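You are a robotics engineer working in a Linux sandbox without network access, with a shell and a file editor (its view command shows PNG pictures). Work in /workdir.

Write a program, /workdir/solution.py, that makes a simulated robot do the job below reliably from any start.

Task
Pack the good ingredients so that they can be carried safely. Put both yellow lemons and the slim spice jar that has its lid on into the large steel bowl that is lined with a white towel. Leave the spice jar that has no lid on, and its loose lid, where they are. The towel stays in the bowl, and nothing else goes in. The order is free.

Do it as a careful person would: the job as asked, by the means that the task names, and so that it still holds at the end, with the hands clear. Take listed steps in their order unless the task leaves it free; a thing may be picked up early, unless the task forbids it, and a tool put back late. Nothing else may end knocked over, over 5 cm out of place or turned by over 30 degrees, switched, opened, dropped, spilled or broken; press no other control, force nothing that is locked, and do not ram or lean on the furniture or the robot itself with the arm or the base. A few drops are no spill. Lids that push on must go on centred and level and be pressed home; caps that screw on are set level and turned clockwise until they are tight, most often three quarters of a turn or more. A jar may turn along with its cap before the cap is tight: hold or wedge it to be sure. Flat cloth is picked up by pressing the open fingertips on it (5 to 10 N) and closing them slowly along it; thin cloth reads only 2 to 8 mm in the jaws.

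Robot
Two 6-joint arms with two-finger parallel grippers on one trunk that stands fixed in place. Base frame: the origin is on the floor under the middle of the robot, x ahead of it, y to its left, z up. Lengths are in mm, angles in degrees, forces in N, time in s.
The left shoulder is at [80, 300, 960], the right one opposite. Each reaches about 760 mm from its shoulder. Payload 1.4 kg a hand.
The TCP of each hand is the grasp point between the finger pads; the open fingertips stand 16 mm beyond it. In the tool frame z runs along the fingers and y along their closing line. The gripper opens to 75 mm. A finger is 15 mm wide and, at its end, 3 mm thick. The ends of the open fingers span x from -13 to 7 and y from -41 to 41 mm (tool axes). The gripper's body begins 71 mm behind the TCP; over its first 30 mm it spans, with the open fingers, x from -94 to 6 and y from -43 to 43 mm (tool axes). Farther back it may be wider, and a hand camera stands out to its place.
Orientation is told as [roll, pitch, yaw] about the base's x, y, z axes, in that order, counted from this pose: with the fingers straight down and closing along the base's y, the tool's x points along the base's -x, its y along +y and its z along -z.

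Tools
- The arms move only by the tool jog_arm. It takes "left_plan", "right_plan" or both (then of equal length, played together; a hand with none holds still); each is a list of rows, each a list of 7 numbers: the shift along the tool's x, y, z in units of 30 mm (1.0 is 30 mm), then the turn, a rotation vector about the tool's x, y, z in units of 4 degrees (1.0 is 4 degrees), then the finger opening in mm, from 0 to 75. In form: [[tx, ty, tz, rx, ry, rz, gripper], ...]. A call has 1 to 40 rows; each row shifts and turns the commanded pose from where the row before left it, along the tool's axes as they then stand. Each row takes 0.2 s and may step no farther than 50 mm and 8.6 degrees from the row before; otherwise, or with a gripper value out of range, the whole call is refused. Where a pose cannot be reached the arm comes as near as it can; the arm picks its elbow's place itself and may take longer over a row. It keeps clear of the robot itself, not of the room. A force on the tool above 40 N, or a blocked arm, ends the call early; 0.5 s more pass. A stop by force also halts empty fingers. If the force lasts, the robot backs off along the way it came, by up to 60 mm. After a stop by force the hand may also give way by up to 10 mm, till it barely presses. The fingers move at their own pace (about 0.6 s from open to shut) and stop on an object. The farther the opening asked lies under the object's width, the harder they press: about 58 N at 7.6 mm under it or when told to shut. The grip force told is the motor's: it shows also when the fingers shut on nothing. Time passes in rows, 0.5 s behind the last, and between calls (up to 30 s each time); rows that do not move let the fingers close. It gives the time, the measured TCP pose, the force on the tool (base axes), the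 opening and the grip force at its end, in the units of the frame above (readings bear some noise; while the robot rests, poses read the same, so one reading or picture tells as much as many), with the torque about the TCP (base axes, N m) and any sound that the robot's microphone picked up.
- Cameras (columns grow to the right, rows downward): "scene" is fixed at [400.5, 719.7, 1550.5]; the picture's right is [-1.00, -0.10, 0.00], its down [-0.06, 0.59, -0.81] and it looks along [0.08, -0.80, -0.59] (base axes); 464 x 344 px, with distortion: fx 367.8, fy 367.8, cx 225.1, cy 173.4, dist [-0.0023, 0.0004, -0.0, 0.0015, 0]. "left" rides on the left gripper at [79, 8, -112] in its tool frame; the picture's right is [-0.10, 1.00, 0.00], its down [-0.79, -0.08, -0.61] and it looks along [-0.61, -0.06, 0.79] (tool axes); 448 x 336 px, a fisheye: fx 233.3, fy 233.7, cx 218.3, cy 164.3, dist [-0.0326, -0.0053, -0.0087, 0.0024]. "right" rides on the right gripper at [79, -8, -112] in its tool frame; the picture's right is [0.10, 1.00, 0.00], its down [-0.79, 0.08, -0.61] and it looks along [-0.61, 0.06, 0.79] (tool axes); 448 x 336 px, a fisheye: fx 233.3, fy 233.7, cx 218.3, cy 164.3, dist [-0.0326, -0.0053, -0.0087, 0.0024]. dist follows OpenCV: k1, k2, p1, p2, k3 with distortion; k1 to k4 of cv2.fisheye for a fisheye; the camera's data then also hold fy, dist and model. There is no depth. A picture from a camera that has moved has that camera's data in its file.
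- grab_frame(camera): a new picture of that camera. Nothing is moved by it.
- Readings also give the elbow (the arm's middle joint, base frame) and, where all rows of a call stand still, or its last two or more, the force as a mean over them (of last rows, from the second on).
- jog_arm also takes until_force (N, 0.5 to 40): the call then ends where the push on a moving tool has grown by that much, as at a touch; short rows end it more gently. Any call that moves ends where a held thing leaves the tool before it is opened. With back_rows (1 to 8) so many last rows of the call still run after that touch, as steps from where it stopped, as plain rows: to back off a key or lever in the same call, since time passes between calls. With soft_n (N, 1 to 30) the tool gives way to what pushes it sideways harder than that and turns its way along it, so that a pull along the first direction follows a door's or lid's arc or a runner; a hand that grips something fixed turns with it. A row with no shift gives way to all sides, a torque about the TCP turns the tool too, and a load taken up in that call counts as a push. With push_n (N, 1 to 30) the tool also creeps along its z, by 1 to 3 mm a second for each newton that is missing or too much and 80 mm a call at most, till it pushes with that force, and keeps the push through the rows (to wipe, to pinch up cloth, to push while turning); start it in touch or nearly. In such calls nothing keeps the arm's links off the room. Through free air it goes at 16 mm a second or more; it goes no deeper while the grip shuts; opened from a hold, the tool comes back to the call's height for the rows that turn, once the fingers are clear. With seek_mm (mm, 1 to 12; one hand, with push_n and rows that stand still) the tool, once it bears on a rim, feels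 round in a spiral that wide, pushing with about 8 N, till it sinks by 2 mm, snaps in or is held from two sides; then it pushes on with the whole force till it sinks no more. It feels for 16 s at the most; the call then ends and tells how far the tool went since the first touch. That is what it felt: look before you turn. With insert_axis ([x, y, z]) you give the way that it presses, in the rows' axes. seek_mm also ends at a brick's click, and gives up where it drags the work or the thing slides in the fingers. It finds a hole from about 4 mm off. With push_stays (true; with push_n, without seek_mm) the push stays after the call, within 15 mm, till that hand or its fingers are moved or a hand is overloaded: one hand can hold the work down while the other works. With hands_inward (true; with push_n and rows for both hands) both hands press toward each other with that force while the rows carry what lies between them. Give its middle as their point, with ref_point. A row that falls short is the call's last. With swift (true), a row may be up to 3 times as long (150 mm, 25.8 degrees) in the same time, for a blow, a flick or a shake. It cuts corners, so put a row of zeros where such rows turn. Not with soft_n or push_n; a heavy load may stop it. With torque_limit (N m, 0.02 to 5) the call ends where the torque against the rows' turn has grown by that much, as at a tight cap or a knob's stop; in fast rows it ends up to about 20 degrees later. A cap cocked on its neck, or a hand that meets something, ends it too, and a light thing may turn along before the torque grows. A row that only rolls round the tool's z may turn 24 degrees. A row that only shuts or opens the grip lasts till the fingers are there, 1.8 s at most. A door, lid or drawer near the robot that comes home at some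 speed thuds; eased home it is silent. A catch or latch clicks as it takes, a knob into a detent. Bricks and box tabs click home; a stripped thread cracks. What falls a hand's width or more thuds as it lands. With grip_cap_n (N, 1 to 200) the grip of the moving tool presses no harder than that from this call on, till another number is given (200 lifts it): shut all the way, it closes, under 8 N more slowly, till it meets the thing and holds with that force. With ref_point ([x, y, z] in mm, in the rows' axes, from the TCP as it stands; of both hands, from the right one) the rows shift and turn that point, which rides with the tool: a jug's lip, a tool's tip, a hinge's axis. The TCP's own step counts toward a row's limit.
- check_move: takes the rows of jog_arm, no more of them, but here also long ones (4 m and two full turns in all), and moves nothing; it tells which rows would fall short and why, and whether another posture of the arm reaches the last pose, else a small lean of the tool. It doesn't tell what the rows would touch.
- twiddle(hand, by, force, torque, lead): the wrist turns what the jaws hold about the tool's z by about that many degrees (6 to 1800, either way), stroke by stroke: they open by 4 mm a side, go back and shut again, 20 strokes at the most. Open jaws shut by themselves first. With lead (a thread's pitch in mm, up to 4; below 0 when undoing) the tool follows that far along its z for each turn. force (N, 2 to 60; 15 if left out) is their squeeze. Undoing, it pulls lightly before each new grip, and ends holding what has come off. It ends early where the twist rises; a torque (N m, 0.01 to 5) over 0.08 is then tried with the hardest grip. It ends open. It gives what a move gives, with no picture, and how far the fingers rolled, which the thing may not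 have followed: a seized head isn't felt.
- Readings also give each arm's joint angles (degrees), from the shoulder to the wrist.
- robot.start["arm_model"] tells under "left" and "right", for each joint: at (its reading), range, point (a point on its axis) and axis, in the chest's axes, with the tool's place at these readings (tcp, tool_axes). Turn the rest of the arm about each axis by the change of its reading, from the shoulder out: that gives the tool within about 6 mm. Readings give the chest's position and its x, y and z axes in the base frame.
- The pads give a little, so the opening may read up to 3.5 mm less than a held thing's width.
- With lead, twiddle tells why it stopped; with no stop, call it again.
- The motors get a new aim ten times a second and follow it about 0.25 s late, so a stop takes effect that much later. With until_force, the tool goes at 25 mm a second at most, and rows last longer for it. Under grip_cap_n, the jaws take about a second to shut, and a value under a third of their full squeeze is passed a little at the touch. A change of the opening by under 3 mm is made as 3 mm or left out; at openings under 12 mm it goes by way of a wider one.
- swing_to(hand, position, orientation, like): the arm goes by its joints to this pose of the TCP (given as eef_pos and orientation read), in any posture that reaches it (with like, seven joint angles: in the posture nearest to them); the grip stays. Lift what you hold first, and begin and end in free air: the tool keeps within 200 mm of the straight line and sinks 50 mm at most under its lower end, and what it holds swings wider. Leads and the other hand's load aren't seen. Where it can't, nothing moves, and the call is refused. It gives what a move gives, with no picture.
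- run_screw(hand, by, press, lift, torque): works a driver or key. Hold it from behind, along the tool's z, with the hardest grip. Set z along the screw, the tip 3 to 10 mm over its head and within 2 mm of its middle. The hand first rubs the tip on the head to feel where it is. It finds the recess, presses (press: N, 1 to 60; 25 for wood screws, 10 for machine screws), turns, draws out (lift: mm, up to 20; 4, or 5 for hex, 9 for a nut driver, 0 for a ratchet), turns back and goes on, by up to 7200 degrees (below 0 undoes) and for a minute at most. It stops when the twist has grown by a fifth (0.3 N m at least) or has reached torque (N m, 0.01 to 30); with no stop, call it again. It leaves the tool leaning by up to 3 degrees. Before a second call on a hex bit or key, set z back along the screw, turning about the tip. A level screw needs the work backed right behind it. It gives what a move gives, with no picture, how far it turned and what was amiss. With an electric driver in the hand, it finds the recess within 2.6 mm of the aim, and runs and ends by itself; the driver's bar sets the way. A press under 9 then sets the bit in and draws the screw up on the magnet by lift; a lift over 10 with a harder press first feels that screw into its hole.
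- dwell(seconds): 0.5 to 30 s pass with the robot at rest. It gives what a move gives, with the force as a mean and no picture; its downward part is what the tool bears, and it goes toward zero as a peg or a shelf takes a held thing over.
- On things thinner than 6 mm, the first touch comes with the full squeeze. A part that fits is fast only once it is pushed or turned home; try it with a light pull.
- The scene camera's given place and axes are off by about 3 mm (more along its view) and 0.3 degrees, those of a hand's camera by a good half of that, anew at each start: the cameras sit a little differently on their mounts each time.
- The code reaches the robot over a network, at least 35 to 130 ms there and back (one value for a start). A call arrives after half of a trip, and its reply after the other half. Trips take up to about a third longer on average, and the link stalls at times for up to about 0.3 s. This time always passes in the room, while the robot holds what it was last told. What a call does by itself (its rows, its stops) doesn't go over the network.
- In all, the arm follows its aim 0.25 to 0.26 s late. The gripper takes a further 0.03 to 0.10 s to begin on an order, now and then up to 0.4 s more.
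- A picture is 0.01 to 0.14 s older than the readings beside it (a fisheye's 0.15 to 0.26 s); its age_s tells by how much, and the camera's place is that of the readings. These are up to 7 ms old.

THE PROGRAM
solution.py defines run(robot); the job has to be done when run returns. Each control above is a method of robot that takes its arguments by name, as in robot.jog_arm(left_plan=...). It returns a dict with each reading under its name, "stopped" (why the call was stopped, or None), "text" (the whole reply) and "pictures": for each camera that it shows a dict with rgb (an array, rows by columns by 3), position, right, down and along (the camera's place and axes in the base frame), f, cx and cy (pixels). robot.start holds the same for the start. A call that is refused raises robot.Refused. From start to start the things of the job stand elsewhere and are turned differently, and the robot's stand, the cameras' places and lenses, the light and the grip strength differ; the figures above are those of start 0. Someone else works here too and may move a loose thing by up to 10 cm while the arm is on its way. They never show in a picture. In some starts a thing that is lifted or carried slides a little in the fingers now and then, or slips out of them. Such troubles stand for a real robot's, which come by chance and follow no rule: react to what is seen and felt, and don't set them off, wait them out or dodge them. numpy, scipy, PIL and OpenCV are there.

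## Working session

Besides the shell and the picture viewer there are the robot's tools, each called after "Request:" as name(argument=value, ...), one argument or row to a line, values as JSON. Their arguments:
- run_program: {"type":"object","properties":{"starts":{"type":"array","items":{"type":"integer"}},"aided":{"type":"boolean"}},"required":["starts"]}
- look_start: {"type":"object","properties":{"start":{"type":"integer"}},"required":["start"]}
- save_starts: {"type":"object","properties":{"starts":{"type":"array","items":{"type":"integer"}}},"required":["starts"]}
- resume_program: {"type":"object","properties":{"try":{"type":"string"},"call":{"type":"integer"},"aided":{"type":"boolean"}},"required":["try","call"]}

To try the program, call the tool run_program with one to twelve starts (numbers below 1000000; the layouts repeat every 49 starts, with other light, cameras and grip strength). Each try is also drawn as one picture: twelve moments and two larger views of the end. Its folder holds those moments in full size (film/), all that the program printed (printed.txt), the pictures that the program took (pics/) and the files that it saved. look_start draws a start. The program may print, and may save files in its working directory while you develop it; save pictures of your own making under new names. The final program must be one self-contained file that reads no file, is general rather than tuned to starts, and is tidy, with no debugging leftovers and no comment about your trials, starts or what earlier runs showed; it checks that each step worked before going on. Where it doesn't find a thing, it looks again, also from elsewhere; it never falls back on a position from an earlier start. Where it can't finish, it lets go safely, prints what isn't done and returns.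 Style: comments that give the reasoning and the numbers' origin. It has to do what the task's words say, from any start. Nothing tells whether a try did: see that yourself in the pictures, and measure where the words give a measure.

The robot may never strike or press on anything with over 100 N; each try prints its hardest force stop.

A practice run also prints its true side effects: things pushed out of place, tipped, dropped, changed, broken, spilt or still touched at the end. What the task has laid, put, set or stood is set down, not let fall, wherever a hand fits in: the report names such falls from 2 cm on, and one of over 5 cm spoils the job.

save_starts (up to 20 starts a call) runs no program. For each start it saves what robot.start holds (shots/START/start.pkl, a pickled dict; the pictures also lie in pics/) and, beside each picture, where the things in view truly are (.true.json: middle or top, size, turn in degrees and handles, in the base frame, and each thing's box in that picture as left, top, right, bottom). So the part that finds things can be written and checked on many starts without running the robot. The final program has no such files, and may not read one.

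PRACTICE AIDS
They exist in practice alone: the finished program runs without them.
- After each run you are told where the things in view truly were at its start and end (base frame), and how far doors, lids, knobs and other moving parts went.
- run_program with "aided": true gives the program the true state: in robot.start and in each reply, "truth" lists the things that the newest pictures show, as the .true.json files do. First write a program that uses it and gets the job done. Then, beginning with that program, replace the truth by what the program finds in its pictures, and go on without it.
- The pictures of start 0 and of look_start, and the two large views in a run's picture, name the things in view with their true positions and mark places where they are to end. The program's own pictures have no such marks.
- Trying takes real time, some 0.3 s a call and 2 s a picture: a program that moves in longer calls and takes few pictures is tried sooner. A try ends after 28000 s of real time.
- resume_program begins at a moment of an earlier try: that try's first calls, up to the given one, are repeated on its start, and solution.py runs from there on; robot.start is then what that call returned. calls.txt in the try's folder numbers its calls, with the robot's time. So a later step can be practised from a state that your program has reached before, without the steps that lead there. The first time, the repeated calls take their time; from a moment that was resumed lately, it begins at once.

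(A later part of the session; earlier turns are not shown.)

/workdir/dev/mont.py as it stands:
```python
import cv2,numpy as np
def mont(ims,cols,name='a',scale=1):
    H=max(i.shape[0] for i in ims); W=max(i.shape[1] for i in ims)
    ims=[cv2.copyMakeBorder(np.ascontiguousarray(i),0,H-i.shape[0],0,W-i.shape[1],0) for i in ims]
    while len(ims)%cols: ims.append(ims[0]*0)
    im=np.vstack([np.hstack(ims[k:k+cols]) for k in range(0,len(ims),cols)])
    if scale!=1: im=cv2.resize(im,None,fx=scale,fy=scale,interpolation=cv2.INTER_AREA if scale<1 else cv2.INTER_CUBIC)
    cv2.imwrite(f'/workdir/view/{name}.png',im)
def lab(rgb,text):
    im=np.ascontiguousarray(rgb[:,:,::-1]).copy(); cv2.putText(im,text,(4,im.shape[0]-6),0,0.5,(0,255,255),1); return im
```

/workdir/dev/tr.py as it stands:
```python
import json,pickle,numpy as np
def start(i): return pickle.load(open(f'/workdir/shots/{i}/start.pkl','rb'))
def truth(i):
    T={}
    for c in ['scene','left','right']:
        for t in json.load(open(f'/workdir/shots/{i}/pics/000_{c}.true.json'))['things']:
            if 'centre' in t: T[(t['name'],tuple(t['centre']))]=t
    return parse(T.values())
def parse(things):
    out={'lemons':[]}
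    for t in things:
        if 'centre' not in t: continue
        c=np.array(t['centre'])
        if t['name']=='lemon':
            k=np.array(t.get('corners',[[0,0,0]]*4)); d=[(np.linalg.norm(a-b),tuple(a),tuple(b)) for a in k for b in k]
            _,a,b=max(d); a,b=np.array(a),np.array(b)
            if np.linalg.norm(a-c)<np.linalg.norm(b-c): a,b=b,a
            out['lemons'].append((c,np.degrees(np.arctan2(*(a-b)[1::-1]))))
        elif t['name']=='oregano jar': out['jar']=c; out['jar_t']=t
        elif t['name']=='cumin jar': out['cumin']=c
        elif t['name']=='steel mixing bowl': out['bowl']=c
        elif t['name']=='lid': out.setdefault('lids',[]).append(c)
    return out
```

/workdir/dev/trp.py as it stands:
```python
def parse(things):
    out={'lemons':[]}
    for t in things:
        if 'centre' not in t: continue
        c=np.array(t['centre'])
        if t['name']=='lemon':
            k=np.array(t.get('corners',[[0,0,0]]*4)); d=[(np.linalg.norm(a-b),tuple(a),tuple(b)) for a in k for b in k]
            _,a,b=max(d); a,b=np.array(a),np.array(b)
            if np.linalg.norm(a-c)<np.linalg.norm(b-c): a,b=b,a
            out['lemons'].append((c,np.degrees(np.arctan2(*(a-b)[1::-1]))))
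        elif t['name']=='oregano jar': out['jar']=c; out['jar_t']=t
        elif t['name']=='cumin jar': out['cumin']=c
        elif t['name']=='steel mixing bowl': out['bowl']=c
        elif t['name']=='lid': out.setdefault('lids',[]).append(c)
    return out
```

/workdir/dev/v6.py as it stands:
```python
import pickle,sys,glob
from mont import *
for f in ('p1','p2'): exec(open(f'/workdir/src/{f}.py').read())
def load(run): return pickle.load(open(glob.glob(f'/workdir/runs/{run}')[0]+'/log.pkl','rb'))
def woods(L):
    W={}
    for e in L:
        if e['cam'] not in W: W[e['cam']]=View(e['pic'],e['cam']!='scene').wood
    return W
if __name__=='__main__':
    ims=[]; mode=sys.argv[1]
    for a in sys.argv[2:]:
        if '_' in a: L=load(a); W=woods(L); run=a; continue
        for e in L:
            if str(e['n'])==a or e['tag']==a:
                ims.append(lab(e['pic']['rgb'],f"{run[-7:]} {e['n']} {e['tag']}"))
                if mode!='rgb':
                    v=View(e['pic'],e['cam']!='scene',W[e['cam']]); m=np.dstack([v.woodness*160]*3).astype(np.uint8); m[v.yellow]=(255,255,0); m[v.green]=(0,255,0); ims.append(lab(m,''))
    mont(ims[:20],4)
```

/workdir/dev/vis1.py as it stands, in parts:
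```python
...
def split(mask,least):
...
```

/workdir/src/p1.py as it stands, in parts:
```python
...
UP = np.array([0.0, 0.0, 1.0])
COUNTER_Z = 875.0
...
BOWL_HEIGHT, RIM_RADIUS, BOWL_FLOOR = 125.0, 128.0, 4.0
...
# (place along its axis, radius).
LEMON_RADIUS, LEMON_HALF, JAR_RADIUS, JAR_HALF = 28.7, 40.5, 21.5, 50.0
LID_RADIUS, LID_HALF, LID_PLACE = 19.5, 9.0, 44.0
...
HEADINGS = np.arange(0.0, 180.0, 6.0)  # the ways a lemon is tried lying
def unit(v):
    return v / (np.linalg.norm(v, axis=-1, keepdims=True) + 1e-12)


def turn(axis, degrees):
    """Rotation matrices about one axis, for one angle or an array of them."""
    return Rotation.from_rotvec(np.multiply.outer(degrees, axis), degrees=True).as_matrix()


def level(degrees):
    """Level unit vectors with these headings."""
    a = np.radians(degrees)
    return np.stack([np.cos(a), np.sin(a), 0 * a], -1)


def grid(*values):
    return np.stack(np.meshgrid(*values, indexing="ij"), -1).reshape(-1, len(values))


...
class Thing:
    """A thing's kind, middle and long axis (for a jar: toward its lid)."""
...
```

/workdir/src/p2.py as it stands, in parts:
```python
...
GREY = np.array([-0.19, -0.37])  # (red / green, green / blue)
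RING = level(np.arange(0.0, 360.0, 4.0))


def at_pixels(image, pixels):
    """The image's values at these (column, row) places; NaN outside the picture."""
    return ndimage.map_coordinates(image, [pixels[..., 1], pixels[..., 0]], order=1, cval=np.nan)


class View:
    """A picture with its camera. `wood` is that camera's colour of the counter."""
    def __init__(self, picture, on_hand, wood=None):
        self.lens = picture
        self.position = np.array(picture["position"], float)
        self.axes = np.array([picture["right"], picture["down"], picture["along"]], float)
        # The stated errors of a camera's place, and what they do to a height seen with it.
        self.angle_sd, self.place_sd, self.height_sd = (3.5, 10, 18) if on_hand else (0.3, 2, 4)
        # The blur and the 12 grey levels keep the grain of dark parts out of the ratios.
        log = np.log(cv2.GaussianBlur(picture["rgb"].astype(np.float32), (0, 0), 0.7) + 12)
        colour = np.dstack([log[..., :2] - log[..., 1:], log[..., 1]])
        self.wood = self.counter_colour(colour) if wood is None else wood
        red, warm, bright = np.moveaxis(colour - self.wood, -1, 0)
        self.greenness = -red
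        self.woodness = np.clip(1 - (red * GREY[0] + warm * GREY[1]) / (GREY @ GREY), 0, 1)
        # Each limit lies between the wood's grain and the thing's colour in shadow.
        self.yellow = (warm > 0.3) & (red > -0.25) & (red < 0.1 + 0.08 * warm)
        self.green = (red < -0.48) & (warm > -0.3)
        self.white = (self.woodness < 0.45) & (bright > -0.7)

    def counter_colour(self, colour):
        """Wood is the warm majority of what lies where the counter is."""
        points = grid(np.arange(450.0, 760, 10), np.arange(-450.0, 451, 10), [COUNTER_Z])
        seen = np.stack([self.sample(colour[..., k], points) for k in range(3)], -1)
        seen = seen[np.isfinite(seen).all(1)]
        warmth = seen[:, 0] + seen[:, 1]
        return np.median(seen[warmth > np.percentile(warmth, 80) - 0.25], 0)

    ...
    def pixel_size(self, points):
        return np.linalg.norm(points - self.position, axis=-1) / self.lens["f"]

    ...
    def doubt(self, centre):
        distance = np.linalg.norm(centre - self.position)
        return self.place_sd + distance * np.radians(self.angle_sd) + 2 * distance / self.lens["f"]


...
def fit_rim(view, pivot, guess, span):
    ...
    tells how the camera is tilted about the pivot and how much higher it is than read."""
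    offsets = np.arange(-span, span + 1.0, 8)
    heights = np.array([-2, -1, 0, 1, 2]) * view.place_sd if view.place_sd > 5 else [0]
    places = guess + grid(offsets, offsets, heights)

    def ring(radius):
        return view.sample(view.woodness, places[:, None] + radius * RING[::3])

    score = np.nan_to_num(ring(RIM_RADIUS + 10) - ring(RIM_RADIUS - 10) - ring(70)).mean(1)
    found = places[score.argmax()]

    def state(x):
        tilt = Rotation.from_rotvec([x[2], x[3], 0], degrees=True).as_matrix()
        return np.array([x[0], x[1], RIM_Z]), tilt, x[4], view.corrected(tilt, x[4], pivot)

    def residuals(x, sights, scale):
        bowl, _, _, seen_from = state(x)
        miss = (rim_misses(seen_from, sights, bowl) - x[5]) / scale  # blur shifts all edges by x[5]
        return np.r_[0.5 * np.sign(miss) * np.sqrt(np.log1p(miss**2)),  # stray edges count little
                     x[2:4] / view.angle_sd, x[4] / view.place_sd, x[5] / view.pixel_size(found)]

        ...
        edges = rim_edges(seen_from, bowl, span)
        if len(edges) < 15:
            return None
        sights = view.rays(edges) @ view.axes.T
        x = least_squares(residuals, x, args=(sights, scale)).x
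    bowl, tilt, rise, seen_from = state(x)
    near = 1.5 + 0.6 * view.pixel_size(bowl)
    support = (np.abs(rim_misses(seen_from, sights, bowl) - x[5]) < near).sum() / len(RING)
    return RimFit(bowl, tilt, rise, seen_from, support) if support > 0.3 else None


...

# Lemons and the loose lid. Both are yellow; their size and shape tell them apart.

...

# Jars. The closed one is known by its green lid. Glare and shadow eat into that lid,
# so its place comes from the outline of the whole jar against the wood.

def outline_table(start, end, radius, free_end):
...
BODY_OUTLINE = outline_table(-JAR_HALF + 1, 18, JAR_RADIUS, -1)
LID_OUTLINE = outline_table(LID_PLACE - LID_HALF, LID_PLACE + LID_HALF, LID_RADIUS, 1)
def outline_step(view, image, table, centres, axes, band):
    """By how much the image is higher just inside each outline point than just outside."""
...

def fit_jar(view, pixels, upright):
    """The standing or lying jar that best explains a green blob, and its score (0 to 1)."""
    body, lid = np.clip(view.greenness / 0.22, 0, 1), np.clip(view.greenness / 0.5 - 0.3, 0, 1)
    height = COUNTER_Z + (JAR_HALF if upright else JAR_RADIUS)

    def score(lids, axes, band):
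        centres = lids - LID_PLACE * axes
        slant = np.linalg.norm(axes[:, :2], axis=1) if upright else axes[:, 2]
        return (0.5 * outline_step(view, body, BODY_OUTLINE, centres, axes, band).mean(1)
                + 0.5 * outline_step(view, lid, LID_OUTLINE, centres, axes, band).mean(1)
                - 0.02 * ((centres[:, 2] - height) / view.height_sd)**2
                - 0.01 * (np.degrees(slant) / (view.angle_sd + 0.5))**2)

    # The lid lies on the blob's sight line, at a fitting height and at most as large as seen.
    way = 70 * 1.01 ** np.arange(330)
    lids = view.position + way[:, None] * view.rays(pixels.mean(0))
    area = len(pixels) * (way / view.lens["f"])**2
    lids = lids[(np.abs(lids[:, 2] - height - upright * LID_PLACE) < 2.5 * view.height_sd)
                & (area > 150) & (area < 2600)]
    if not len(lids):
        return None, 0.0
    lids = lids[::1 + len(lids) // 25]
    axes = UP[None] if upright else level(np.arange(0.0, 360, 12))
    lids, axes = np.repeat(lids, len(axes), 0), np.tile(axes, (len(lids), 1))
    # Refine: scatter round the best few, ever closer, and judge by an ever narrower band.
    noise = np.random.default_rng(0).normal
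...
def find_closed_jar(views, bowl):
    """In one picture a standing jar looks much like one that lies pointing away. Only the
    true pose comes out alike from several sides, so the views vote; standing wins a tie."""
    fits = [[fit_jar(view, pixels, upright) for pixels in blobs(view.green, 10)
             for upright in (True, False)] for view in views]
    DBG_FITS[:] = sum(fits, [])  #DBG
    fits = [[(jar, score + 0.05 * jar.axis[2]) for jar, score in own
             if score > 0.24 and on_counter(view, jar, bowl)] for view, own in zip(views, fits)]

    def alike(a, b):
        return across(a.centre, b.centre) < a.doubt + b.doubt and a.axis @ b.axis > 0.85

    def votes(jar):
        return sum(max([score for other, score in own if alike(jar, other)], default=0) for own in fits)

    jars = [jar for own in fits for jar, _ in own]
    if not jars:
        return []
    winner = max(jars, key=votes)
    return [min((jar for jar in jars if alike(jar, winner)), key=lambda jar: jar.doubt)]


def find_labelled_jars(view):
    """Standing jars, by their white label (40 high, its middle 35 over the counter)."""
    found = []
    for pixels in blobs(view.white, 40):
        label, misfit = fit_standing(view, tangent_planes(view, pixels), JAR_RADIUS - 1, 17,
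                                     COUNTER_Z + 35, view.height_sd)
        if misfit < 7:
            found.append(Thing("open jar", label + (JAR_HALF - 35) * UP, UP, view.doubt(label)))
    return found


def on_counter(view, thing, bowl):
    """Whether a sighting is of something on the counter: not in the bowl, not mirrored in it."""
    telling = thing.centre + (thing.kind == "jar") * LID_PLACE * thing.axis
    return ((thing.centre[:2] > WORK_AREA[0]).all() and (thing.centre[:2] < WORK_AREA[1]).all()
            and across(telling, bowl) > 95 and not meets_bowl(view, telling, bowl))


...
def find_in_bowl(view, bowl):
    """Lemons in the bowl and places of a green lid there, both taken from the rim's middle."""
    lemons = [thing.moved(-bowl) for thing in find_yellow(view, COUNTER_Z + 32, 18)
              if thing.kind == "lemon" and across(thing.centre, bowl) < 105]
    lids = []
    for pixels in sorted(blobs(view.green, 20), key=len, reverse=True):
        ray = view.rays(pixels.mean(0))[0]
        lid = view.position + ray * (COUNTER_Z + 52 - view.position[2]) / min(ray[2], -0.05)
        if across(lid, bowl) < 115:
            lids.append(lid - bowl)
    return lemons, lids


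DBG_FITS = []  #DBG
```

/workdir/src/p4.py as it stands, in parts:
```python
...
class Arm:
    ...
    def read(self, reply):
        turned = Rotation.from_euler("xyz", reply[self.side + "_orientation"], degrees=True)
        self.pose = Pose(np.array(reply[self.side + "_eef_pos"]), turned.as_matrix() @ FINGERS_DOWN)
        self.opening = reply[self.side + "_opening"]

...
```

View /workdir/view/a.png

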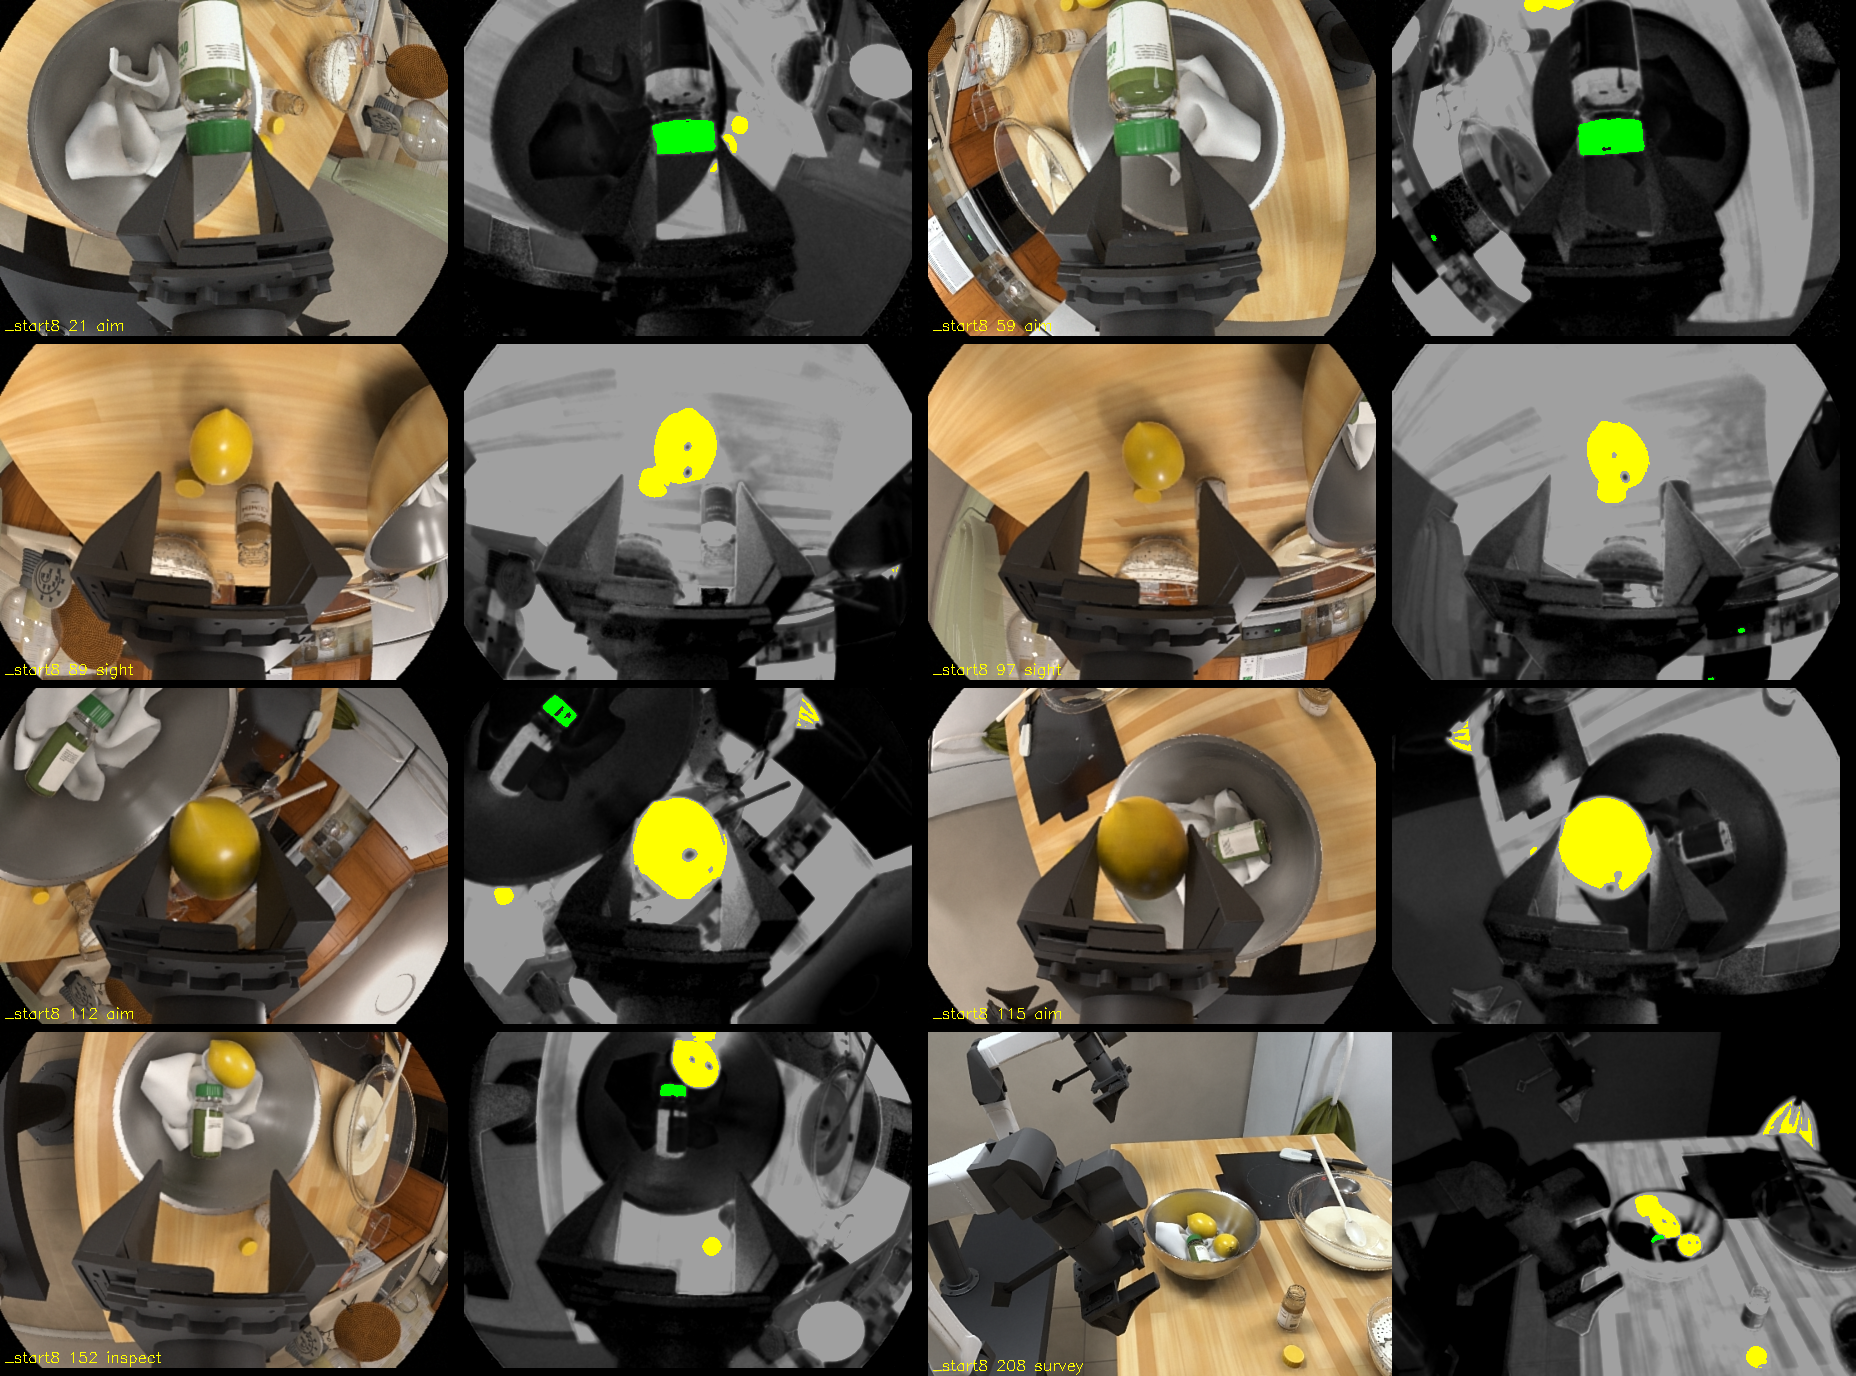

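```bash
cd /workdir/src; python3 - <<'E'
s=open('p2.py').read()
a=s.index('# Lemons and the loose lid.'); b=s.index('# Jars. The closed one')
s=s[:a]+'''# Lemons, the loose lid and labels are fitted as ellipsoids of known size. Their outline may
# be cut by a finger or run into another patch of their colour, so strays count little.

Patch = namedtuple("Patch", "sight half_angle outline")


def patches(view, mask, least):
    """The round parts of a mask, each around the largest disc that fits into it. The outline
    is a sight line for each of SPOKES, NaN where that finds no edge."""
    mask = ndimage.binary_fill_holes(ndimage.binary_closing(mask, iterations=2))
    depth = ndimage.distance_transform_edt(mask)
    peaks = np.argwhere((depth == ndimage.maximum_filter(depth, 5)) & (depth >= least))
    taken = []
    for row, column in sorted(peaks, key=lambda peak: -depth[tuple(peak)]):
        radius = depth[row, column]
        if any(np.hypot(row - r, column - c) < 1.2 * size for r, c, size in taken):
            continue
        taken.append((row, column, radius))
        pixels = [column, row] + np.arange(radius - 1.5, 2 * radius + 2, 0.25)[:, None] * SPOKES[:, None]
        inside = at_pixels(mask.astype(float), pixels)
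        edge = np.arange(len(SPOKES)), (~(inside > 0.75)).argmax(1)
        outline = view.rays(pixels[edge])
        outline[~(inside[edge] <= 0.75)] = np.nan
        yield Patch(view.rays([column, row])[0], radius / view.lens["f"], outline)


def fit_ellipsoid(view, patch, axes, half_length, radius, z, z_sd):
    """Middle and misfit, for each of these axes, of an ellipsoid at a height near z that has
    the patch's outline. The misfit is about 5 for a clean outline, and 1 more for each 4 %
    of it that is astray."""
    seen = np.isfinite(patch.outline[:, 0])
    squeeze = np.eye(3) + (radius / half_length - 1) * axes[:, :, None] * axes[:, None]  # to a ball
    rays = unit(patch.outline[seen] @ squeeze)
    way = np.tile(patch.sight * min(radius, 1.3 * half_length) / patch.half_angle, (len(axes), 1))
    for leniency in np.r_[4, 4, 2, 2, np.ones(6)]:
        middle = way[:, None] @ squeeze
        aside = middle - (rays * middle).sum(2, keepdims=True) * rays
        sd = leniency * (0.5 + 0.6 * view.pixel_size(view.position + way))[:, None]
        miss = (np.linalg.norm(aside, axis=2) - radius) / sd
        off_height = (view.position[2] + way[:, 2] - z) / z_sd
        slope = unit(aside) @ squeeze / sd[..., None]
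        weighted = slope * (SPOKE_WEIGHT / (1 + miss**2))[..., None]
        normal = weighted.transpose(0, 2, 1) @ slope + np.diag([1e-6, 1e-6, 1 / z_sd**2])
        pull = (weighted * miss[..., None]).sum(1) + off_height[:, None] * UP / z_sd
        way = way - np.linalg.solve(normal, pull[..., None])[..., 0]
    misfit = np.minimum(np.log1p(miss**2), 2.8).sum(1) + 2.8 * (~seen).sum()
    return view.position + way, SPOKE_WEIGHT * misfit + off_height**2


def find_yellow(view, ground, ground_sd):
    """Lemons and loose lids, told apart by size and shape, on a ground of about this height."""
    found = []
    for patch in patches(view, view.yellow, 2):
        centres, misfit = fit_ellipsoid(view, patch, level(HEADINGS), LEMON_HALF, LEMON_RADIUS,
                                        ground + LEMON_RADIUS, ground_sd)
        (lid,), (lid_misfit,) = fit_ellipsoid(view, patch, UP[None], LID_HALF + 3, LID_RADIUS + 1,
                                              ground + LID_HALF, ground_sd)
        k = misfit.argmin()
        DBG_Y.append((centres[k], HEADINGS[k], misfit[k], lid, lid_misfit))  #DBG
        if misfit[k] < min(lid_misfit, 17):
            found.append(Thing("lemon", centres[k], level(HEADINGS[k]),
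                               view.doubt(centres[k]) + 2 * misfit[k], misfit))
        elif lid_misfit < 12:
            found.append(Thing("loose lid", lid, UP, view.doubt(lid) + 2 * lid_misfit))
    return found


def find_labelled_jars(view):
    """Standing jars, by their white label: about as high as wide, its middle 35 up."""
    found = []
    for patch in patches(view, view.white, 4):
        (label,), (misfit,) = fit_ellipsoid(view, patch, UP[None], JAR_RADIUS, JAR_RADIUS,
                                            COUNTER_Z + 35, view.height_sd)
        if misfit < 9:
            found.append(Thing("open jar", label + (JAR_HALF - 35) * UP, UP, view.doubt(label)))
    return found


def lemon_in_hand(view, lemon):
    """A held lemon as the camera sees it now; it may have slid."""
    for patch in patches(view, view.yellow, 25):
        (centre,), (misfit,) = fit_ellipsoid(view, patch, lemon.axis[None], LEMON_HALF, LEMON_RADIUS,
                                             lemon.centre[2], 30)
        if misfit < 17 and np.linalg.norm(centre - lemon.centre) < 30:
            return Thing("lemon", centre, lemon.axis)
    return lemon


'''+s[b:]
a=s.index('def find_labelled_jars(view):\n    """Standing jars, by their white label (40'); b=s.index('def on_counter')
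s=s[:a]+'''def jar_in_hand(view, jar, hand):
    """A held jar as the camera sees it now: it may have slid along its axis, as far as its lid,
    or swung about the pads. Anything can be behind it, so any edge along its body counts."""
    slide, deeper, swing = grid(np.arange(-21.0, 61, 3), [-6, -3, 0, 3, 6], np.arange(-35, 36, 5)).T
    turns = turn(hand.axes[:, 1], swing)
    centres = (jar.centre - hand.tcp - slide[:, None] * jar.axis
               + deeper[:, None] * np.cross(hand.axes[:, 1], jar.axis))
    centres, axes = hand.tcp + (turns @ centres[..., None])[..., 0], turns @ jar.axis
    steps = [outline_step(view, view.log[..., k], BODY_OUTLINE, centres, axes, 1.5) for k in range(3)]
    edges = np.minimum(np.linalg.norm(steps, axis=0) / 0.6, 1)
    foot = BODY_OUTLINE[:, 5] != 0
    score = (edges[:, ~foot].mean(1) + 0.4 * edges[:, foot].mean(1)
             + 1.5 * outline_step(view, view.lid_green, LID_OUTLINE, centres, axes, 3).mean(1)
             - 0.002 * np.abs(slide) - 0.005 * np.abs(swing) - 0.01 * np.abs(deeper))
    k = score.argmax()
    DBG_FITS[:] = [(slide[k], deeper[k], swing[k], score[k])]  #DBG
    return Thing("jar", centres[k], axes[k])


'''+s[b:]
s=s.replace('''# Jars. The closed one is known by its green lid. Glare and shadow eat into that lid,
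# so its place comes from the outline of the whole jar against the wood.
''','''# The closed jar is known by its green lid. Glare and shadow eat into that lid, so its
# place comes from the outline of the whole jar against the wood.

def green_blobs(view, least):
    """Sight line and solid angle of each green blob of so many pixels, the largest first."""
    labels, count = ndimage.label(view.green)
    blobs = [np.argwhere(labels == label)[:, ::-1] for label in range(1, count + 1)]
    return [(view.rays(pixels.mean(0))[0], len(pixels) / view.lens["f"]**2)
            for pixels in sorted(blobs, key=len, reverse=True)[:6] if len(pixels) >= least]

''')
s=s.replace("def fit_jar(view, pixels, upright):","def fit_jar(view, sight, size, upright):").replace('''    body, lid = np.clip(view.greenness / 0.22, 0, 1), np.clip(view.greenness / 0.5 - 0.3, 0, 1)
''','').replace("outline_step(view, body, BODY","outline_step(view, view.body_green, BODY").replace("outline_step(view, lid, LID","outline_step(view, view.lid_green, LID")
s=s.replace('''    lids = view.position + way[:, None] * view.rays(pixels.mean(0))
    area = len(pixels) * (way / view.lens["f"])**2
''','''    lids, area = view.position + way[:, None] * sight, size * way**2
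''').replace("fit_jar(view, pixels, upright) for pixels in blobs(view.green, 10)","fit_jar(view, *blob, upright) for blob in green_blobs(view, 10)")
s=s.replace('''    for pixels in sorted(blobs(view.green, 20), key=len, reverse=True):
        ray = view.rays(pixels.mean(0))[0]
''','''    for ray, _ in green_blobs(view, 20):
''')
a=s.index("        log = np.log(cv2"); b=s.index("    def counter_colour")
s=s[:a]+'''        self.log = np.log(cv2.GaussianBlur(picture["rgb"].astype(np.float32), (0, 0), 0.7) + 12)
        colour = np.dstack([self.log[..., :2] - self.log[..., 1:], self.log[..., 1]])
        self.wood = self.counter_colour(colour) if wood is None else wood
        red, warm, bright = np.moveaxis(colour - self.wood, -1, 0)
        # Each limit lies between the wood's grain and the thing's colour in shadow.
        self.yellow = (warm > 0.3) & (red > -0.25) & (red < 0.1 + 0.08 * warm)
        self.green = (red < -0.48) & (warm > -0.3)
        woodness = np.clip(1 - (red * GREY[0] + warm * GREY[1]) / (GREY @ GREY), 0, 1)
        self.white = (woodness < 0.45) & (bright > -0.7)
        self.woodness = np.where(ndimage.binary_dilation(self.yellow, iterations=2), 0, woodness)
        # Label and herbs are some 0.22 less red than the wood, the jar's lid 0.65 and more.
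        self.body_green, self.lid_green = np.clip(-red / 0.22, 0, 1), np.clip(-2 * red - 0.3, 0, 1)

'''+s[b:]
s=s.replace('''RING = level(np.arange(0.0, 360.0, 4.0))
''','''RING = level(np.arange(0.0, 360.0, 4.0))
SPOKES = level(np.arange(0.0, 360.0, 7.5))[:, :2]
SPOKE_WEIGHT = 0.2  # neighbouring spokes share their errors, so five count as one
''')
s=s.replace("score = np.nan_to_num(ring(RIM_RADIUS + 10) - ring(RIM_RADIUS - 10) - ring(70)).mean(1)","score = np.nan_to_num(np.maximum(ring(RIM_RADIUS + 10) - ring(RIM_RADIUS - 10), 0)\n                          - 0.3 * ring(70)).mean(1)")
s=s.replace('''        return np.r_[0.5 * np.sign(miss) * np.sqrt(np.log1p(miss**2)),  # stray edges count little
''','''        stray = np.r_[miss, (x[:2] - guess[:2]) / 12]  # the bowl mostly is where it was
        return np.r_[np.r_[np.full(len(miss), 0.5), 1, 1] * np.sign(stray) * np.sqrt(np.log1p(stray**2)),
''').replace("if support > 0.3 else","if support > 0.22 else")
s=s.replace("DBG_FITS = []  #DBG","DBG_FITS = []; DBG_Y = []  #DBG")
open('p2.py','w').write(s)
s=open('p1.py').read().replace("28.7, 40.5,","28.7, 38.0,")
open('p1.py','w').write(s)
E
cd ../dev; cat > b4.py <<'E'
exec(open('v6.py').read().split("if __name__")[0]); exec(open('trp.py').read())
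import tr
np.set_printoptions(precision=1,suppress=True,linewidth=170)
def ev(v,T,tag,ground=875,sd=None):
    DBG_Y.clear(); F=find_yellow(v,ground,sd or v.height_sd); out=[]
    for c,h,m,lid,lm in DBG_Y:
        if not T['lemons']: continue
        p,a=min(T['lemons'],key=lambda l:np.linalg.norm(l[0]-c)); d=np.linalg.norm(p-v.position)
        ray=unit(p-v.position); e=c-p
        if np.linalg.norm(e)<20+0.12*d: out.append((tag,d,e@ray,np.linalg.norm(e-(e@ray)*ray),(h-a+90)%180-90,m,lm))
        elif m<min(lm,17) and 280<c[0]<900 and abs(c[1])<650: print('  false',tag,c,round(m),round(lm))
    return out
R=[]
for i in range(40): R+=ev(View(tr.start(i)['pictures']['scene'],False),tr.truth(i),f's{i}')
A=np.array([r[1:] for r in R]); print('scene',len(A),np.median(A,0),A.std(0),np.percentile(A[:,4],[50,80,90,95,100]))
print([(r[0],np.array(r[1:])) for r in R if r[5]>min(17,r[6]) or abs(r[4])>25])
R=[]
for run in sys.argv[1:]:
    L=load(run); W=woods(L)
    for e in L:
        if e['cam']!='scene' and e['tag'] in('sight','survey','pre90_lemon','pre45_lemon','pre0_lemon'):
            T=parse(e['truth']); T['lemons']=[l for l in T['lemons'] if l[0][2]<910]
            R+=ev(View(e['pic'],True,W[e['cam']]),T,f"{run}#{e.get('n',e['tag'])}")
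A=np.array([r[1:] for r in R])
for lo,hi in ((0,165),(165,195),(195,260),(260,500),(500,900)):
    B=A[(A[:,0]>lo)&(A[:,0]<hi)]; print(lo,hi,len(B),np.median(B,0),B.std(0),B[:,4].max())
print([(r[0],np.array(r[1:])) for r in R if r[1]<260 and (r[5]>12 or abs(r[4])>20 or abs(r[2])>12)])
E
python3 b4.py 007_start0 007_start8 006_start0 006_start14 006_start22 006_start18
```

```text
  false s12 [574.9 -38.6 903.9] 13 13
  false s38 [ 693.3 -305.2  903.8] 10 11
  false s38 [ 688.1 -260.7  903.8] 9 10
scene 101 [1057.2   -0.9    5.8   -2.6    4.4   21.9] [270.2  22.   43.9  24.8   4.1   6.1] [ 4.4 10.1 13.  14.2 15.7]
[('s2', array([1378. ,   10.1,  182.4,   58. ,   14.2,    2.4])), ('s3', array([1170.7,  -25.8,  100.3,   57.4,   13.3,    9.6])), ('s6', array([2033.4,  -64. ,  185. ,   51.4,   12. ,    4.9])), ('s8', array([845.6,  -4.8,  62.7, -38. ,  15.3,   5.1])), ('s12', array([1203. ,    3.5,    7.4,  -20.6,   11.4,    7.6])), ('s12', array([1203. ,   12.3,   19.7,   69.4,   13.2,   14.9])), ('s14', array([1544.2,   71.2,  143. ,  -55.9,   13. ,    5.7])), ('s15', array([2015.3,   -7. ,  131.4,   57.4,   12.6,    3.1])), ('s16', array([1308.8,   62.5,  113.6,   71.8,   11.3,   12.5])), ('s16', array([1308.8,   55.8,  101.4,  -60.2,    9.1,   10.9])), ('s18', array([1000.9,   72.9,  104. ,  -34.7,   10.9,   11.2])), ('s18', array([1000.9,   73.9,  109.2,   49.3,   11.2,   11.7])), ('s20', array([1005. ,  -48. ,   99.7,  -38. ,   13.6,    6. ])), ('s24', array([933.2,  20.4, 124. ,  80.9,  11.6,   2.7])), ('s27', array([979.8,  17.8,  38.9,  -8.6,  15. ,   7.5])), ('s32', array([840.4, -24.4,  68.5,  48. ,  15.7,   9.8])), ('s35', array([789.9,   8.1, 105.5, -22.1,  15.6,   4.4])), ('s36', array([980.6,  61.8, 103.8,  25.1,   9.9,  11.7])), ('s36', array([980.6,  68.6,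 106.1,  55.1,  10.1,  11.3])), ('s36', array([980.6,  67. ,  94.4, -58.9,  10.8,  13.4])), ('s37', array([1036.8,   37.2,   80.8,   67.8,   14.4,    6.8]))]
  false 007_start0#10 [ 510.5 -517.3  907.8] 7 21
  false 007_start0#15 [598.9 341.4 935. ] 13 15
  false 007_start0#104 [631.1  40.5 900. ] 14 23
  false 007_start0#107 [827.7 599.7 914.3] 9 12
  false 007_start8#10 [ 703.9 -460.1  902.1] 7 19
  false 007_start8#13 [ 734.5 -518.7  901.5] 9 16
  false 007_start8#85 [782.8 615.8 908.8] 16 17
  false 007_start8#155 [765.7 649.4 906.6] 15 15
  false 007_start8#155 [591.8  26.4 908.8] 13 15
  false 007_start8#155 [741.7 645.8 908.3] 14 15
  false 007_start8#156 [613.2 150.1 900.8] 11 22
  false 006_start0#survey [895.4 642.7 908.5] 15 16
  false 006_start0#pre90_lemon [840.  554.8 914.2] 16 18
  false 006_start0#pre90_lemon [718.4 555.7 913.5] 11 14
  false 006_start0#pre45_lemon [863.5 584.9 915.1] 11 13
  false 006_start0#pre45_lemon [866.4 555.6 916.9] 13 13
  false 006_start14#survey [813.5 591.2 908.7] 13 14
  false 006_start14#survey [882.4 619.2 907.6] 16 18
  false 006_start14#pre0_lemon [ 621.6 -268.3  929.3] 13 16
  false 006_start14#pre0_lemon [ 586.6 -257.7  930.2] 13 16
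  false 006_start14#pre0_lemon [ 500.  -269.4  932.8] 7 15
  false 006_start14#pre90_lemon [634.7 309.5 934.4] 12 13
  false 006_start14#pre90_lemon [476.1 157.4 942.1] 5 17
  false 006_start14#pre90_lemon [466.9 165.7 939.6] 7 14
  false 006_start14#pre90_lemon [466.7 165.  939.8] 7 15
  false 006_start22#pre0_lemon [783.1 219.3 944.4] 16 44
  false 006_start22#pre0_lemon [ 545.4 -427.3  928.4] 16 18
  false 006_start22#pre90_lemon [836.4 551.1 912.5] 15 17
  false 006_start22#pre90_lemon [765.9 506.3 911.4] 13 15
  false 006_start22#pre0_lemon [497.9 304.2 937.5] 9 11
  false 006_start18#survey [889.6 603.2 908.9] 12 22
  false 006_start18#survey [816.2 587.7 907.9] 14 16
  false 006_start18#survey [811.8 587.  906.9] 16 16
  false 006_start18#pre0_lemon [ 446.6 -412.7  953. ] 16 20
  false 006_start18#pre0_lemon [ 521.6 -396.2  927.9] 14 17
  false 006_start18#pre0_lemon [ 548.6 -314.5  915.6] 4 6
0 165 11 [143.8   0.6   3.5   2.9   4.3  24.4] [ 7.3  4.4  2.2 11.9  1.3  2.8] 7.843998410360096
165 195 12 [181.6   0.    5.3  -2.8   3.3  27.5] [1.8 4.5 2.1 4.8 1.  3.2] 5.811817212050841
195 260 16 [220.3  -0.1   6.   -2.8   3.4  27.7] [13.3 10.7  8.8 21.   5.   6. ] 18.229782389971938
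260 500 21 [440.    1.3  11.6  -2.    3.3  21.4] [60.6  7.7  7.1  4.8  1.6  2.4] 7.279152498505777
500 900 27 [796.3  -3.4  27.    4.4  11.3  14.5] [81.9 36.3 17.1 38.2  4.5  4.4] 14.715653354456368
[('007_start8#89', array([216.3,  27.2,  32. , -80. ,  18.2,  13.4])), ('007_start8#93', array([259.3,  31.5,  27.1, -44. ,  17.7,  12.1])), ('006_start14#pre0_lemon', array([139.7,  12.1,   1.8,  15.2,   6.6,  20.1])), ('006_start22#pre0_lemon', array([143.8,   8.4,   8.2, -31.4,   7.8,  22.7]))]
```

```bash
cd /workdir/dev; python3 v6.py m 006_start14 pre90_lemon pre0_lemon 006_start22 pre0_lemon 006_start18 pre0_lemon 007_start0 15 107
```

```text
Traceback (most recent call last):
  File "/workdir/dev/v6.py", line 13, in <module>
    if '_' in a: L=load(a); W=woods(L); run=a; continue
                   ~~~~^^^
  File "/workdir/dev/v6.py", line 4, in load
    def load(run): return pickle.load(open(glob.glob(f'/workdir/runs/{run}')[0]+'/log.pkl','rb'))
                                           ~~~~~~~~~~~~~~~~~~~~~~~~~~~~~~~~~^^^
IndexError: list index out of range
```

View /workdir/view/a.png

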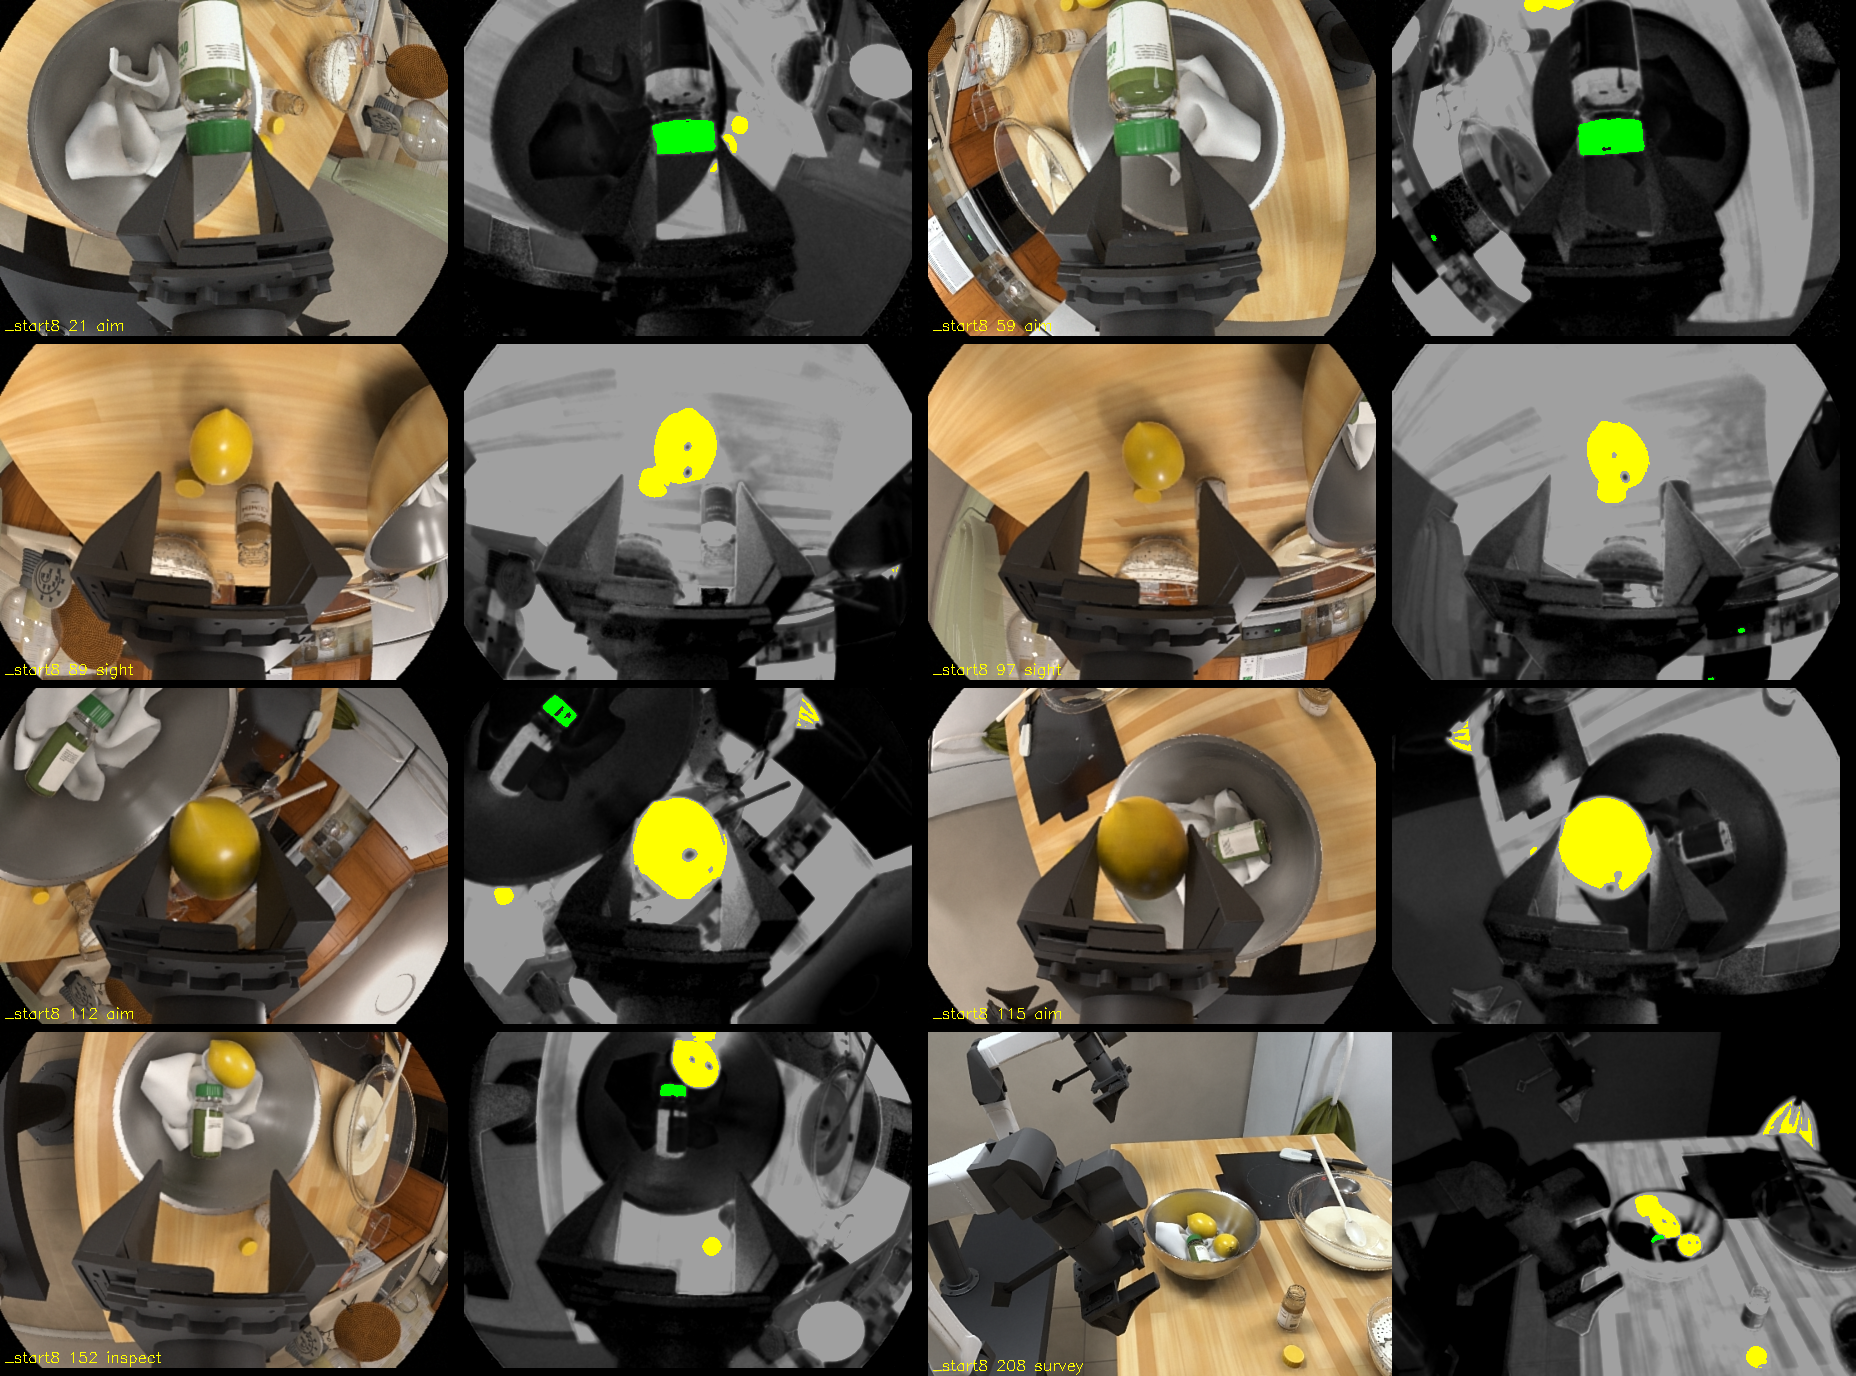

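```bash
cd /workdir/src; python3 - <<'E'
s=open('p2.py').read()
s=s.replace('''        sd = leniency * (0.5 + 0.6 * view.pixel_size(view.position + way))[:, None]
''','''        sd = leniency * np.minimum(0.5 + 0.6 * view.pixel_size(view.position + way), 2.5)[:, None]
''')
s=s.replace('''    return view.position + way, SPOKE_WEIGHT * misfit + off_height**2
''','''    filled = patch.half_angle * np.linalg.norm(way, axis=1) / min(radius, half_length)
    too_small = np.maximum(0.85 - filled, 0) / 0.07  # a speck has a clean outline too
    return view.position + way, SPOKE_WEIGHT * misfit + off_height**2 + too_small**2
''')
open('p2.py','w').write(s)
E
cd ../dev; sed -i "s/if '_' in a: L=load/if '_start' in a: L=load/; s/str(e\['n'\])==a/str(e.get('n'))==a/; s/{e\['n'\]} {e\['tag'\]}/{e.get('n')} {e['tag']}/" v6.py
sed -i 's/if np.linalg.norm(e)<20+0.12\*d: out/if np.linalg.norm(e)<(25 if d>900 else 15+0.07*d): out/; s/print(.  false.,tag,c,round(m),round(lm))/print("  false",tag,c,round(m),round(lm),v.project(c),round(np.linalg.norm(c-v.position)))/' b4.py; python3 b4.py 007_start0 007_start8 006_start0 006_start14 006_start22 006_start18
```

```text
scene 82 [1059.2   -1.6    5.    -3.     3.7   22.1] [250.5   4.4   9.8  10.9   7.5   3.4] [ 3.7  5.7  6.7 19.3 51.3]
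[('s5', array([1354.2,    0.3,    2. ,  -19. ,   25.4,   14.9])), ('s8', array([845.6,  -2.6,  63.8, -50. ,  18. ,   5.1])), ('s12', array([1203. ,    3.5,    7.4,  -20.6,   51.3,    7.6])), ('s21', array([1113.8,    0.3,    7.4,   -7.3,   19.4,   14.2])), ('s32', array([840.4, -24.4,  68.5,  48. ,  35.6,   9.8])), ('s38', array([1176.6,    1. ,    3. ,   -5.8,   24.9,   13.3]))]
  false 007_start0#10 [ 511.2 -519.8  907.5] 7 21 [  7.9 150.7] 770
  false 007_start8#7 [591.6 394.7 899.4] 4 23 [414.1 153.4] 879
  false 007_start8#10 [ 707.1 -464.6  901.7] 8 19 [ 33.7 150.7] 916
  false 007_start8#13 [ 735.  -519.   901.7] 11 16 [ 29.  158.1] 974
  false 007_start8#86 [593.2 406.3 895.9] 5 22 [415.2 151.8] 891
  false 007_start8#156 [613.2 150.1 900.8] 11 22 [369.  143.4] 701
  false 007_start8#156 [592.2 402.  897.2] 5 21 [415.3 151.1] 888
  false 006_start22#pre0_lemon [783.2 219.4 944.4] 16 44 [358.6 288.4] 744
  false 006_start18#survey [889.7 603.2 908.8] 12 22 [344.2 145.8] 745
0 165 11 [143.8   0.6   3.5   2.9   4.3  24.4] [ 7.3  4.4  2.2 11.9  1.3  2.8] 7.843998410360096
165 195 12 [181.6   0.    5.3  -2.8   3.3  27.5] [1.8 4.5 2.1 4.8 1.  3.2] 5.811817212050841
195 260 14 [220.3  -0.9   5.   -2.3   3.1  28.2] [10.5  3.8  3.1  3.6  1.4  3.1] 6.092446688569767
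260 500 21 [440.    1.3  11.6  -2.    3.3  21.4] [60.6  7.7  7.1  4.8  1.6  2.4] 7.279152498505777
500 900 22 [796.3  -2.2  29.3  -1.5  42.1  16.5] [74.7 21.  13.5 36.5 28.7  4.1] 86.3726598119275
[('006_start14#pre0_lemon', array([139.7,  12.1,   1.8,  15.2,   6.6,  20.1])), ('006_start22#pre0_lemon', array([143.8,   8.4,   8.2, -31.4,   7.8,  22.7]))]
```

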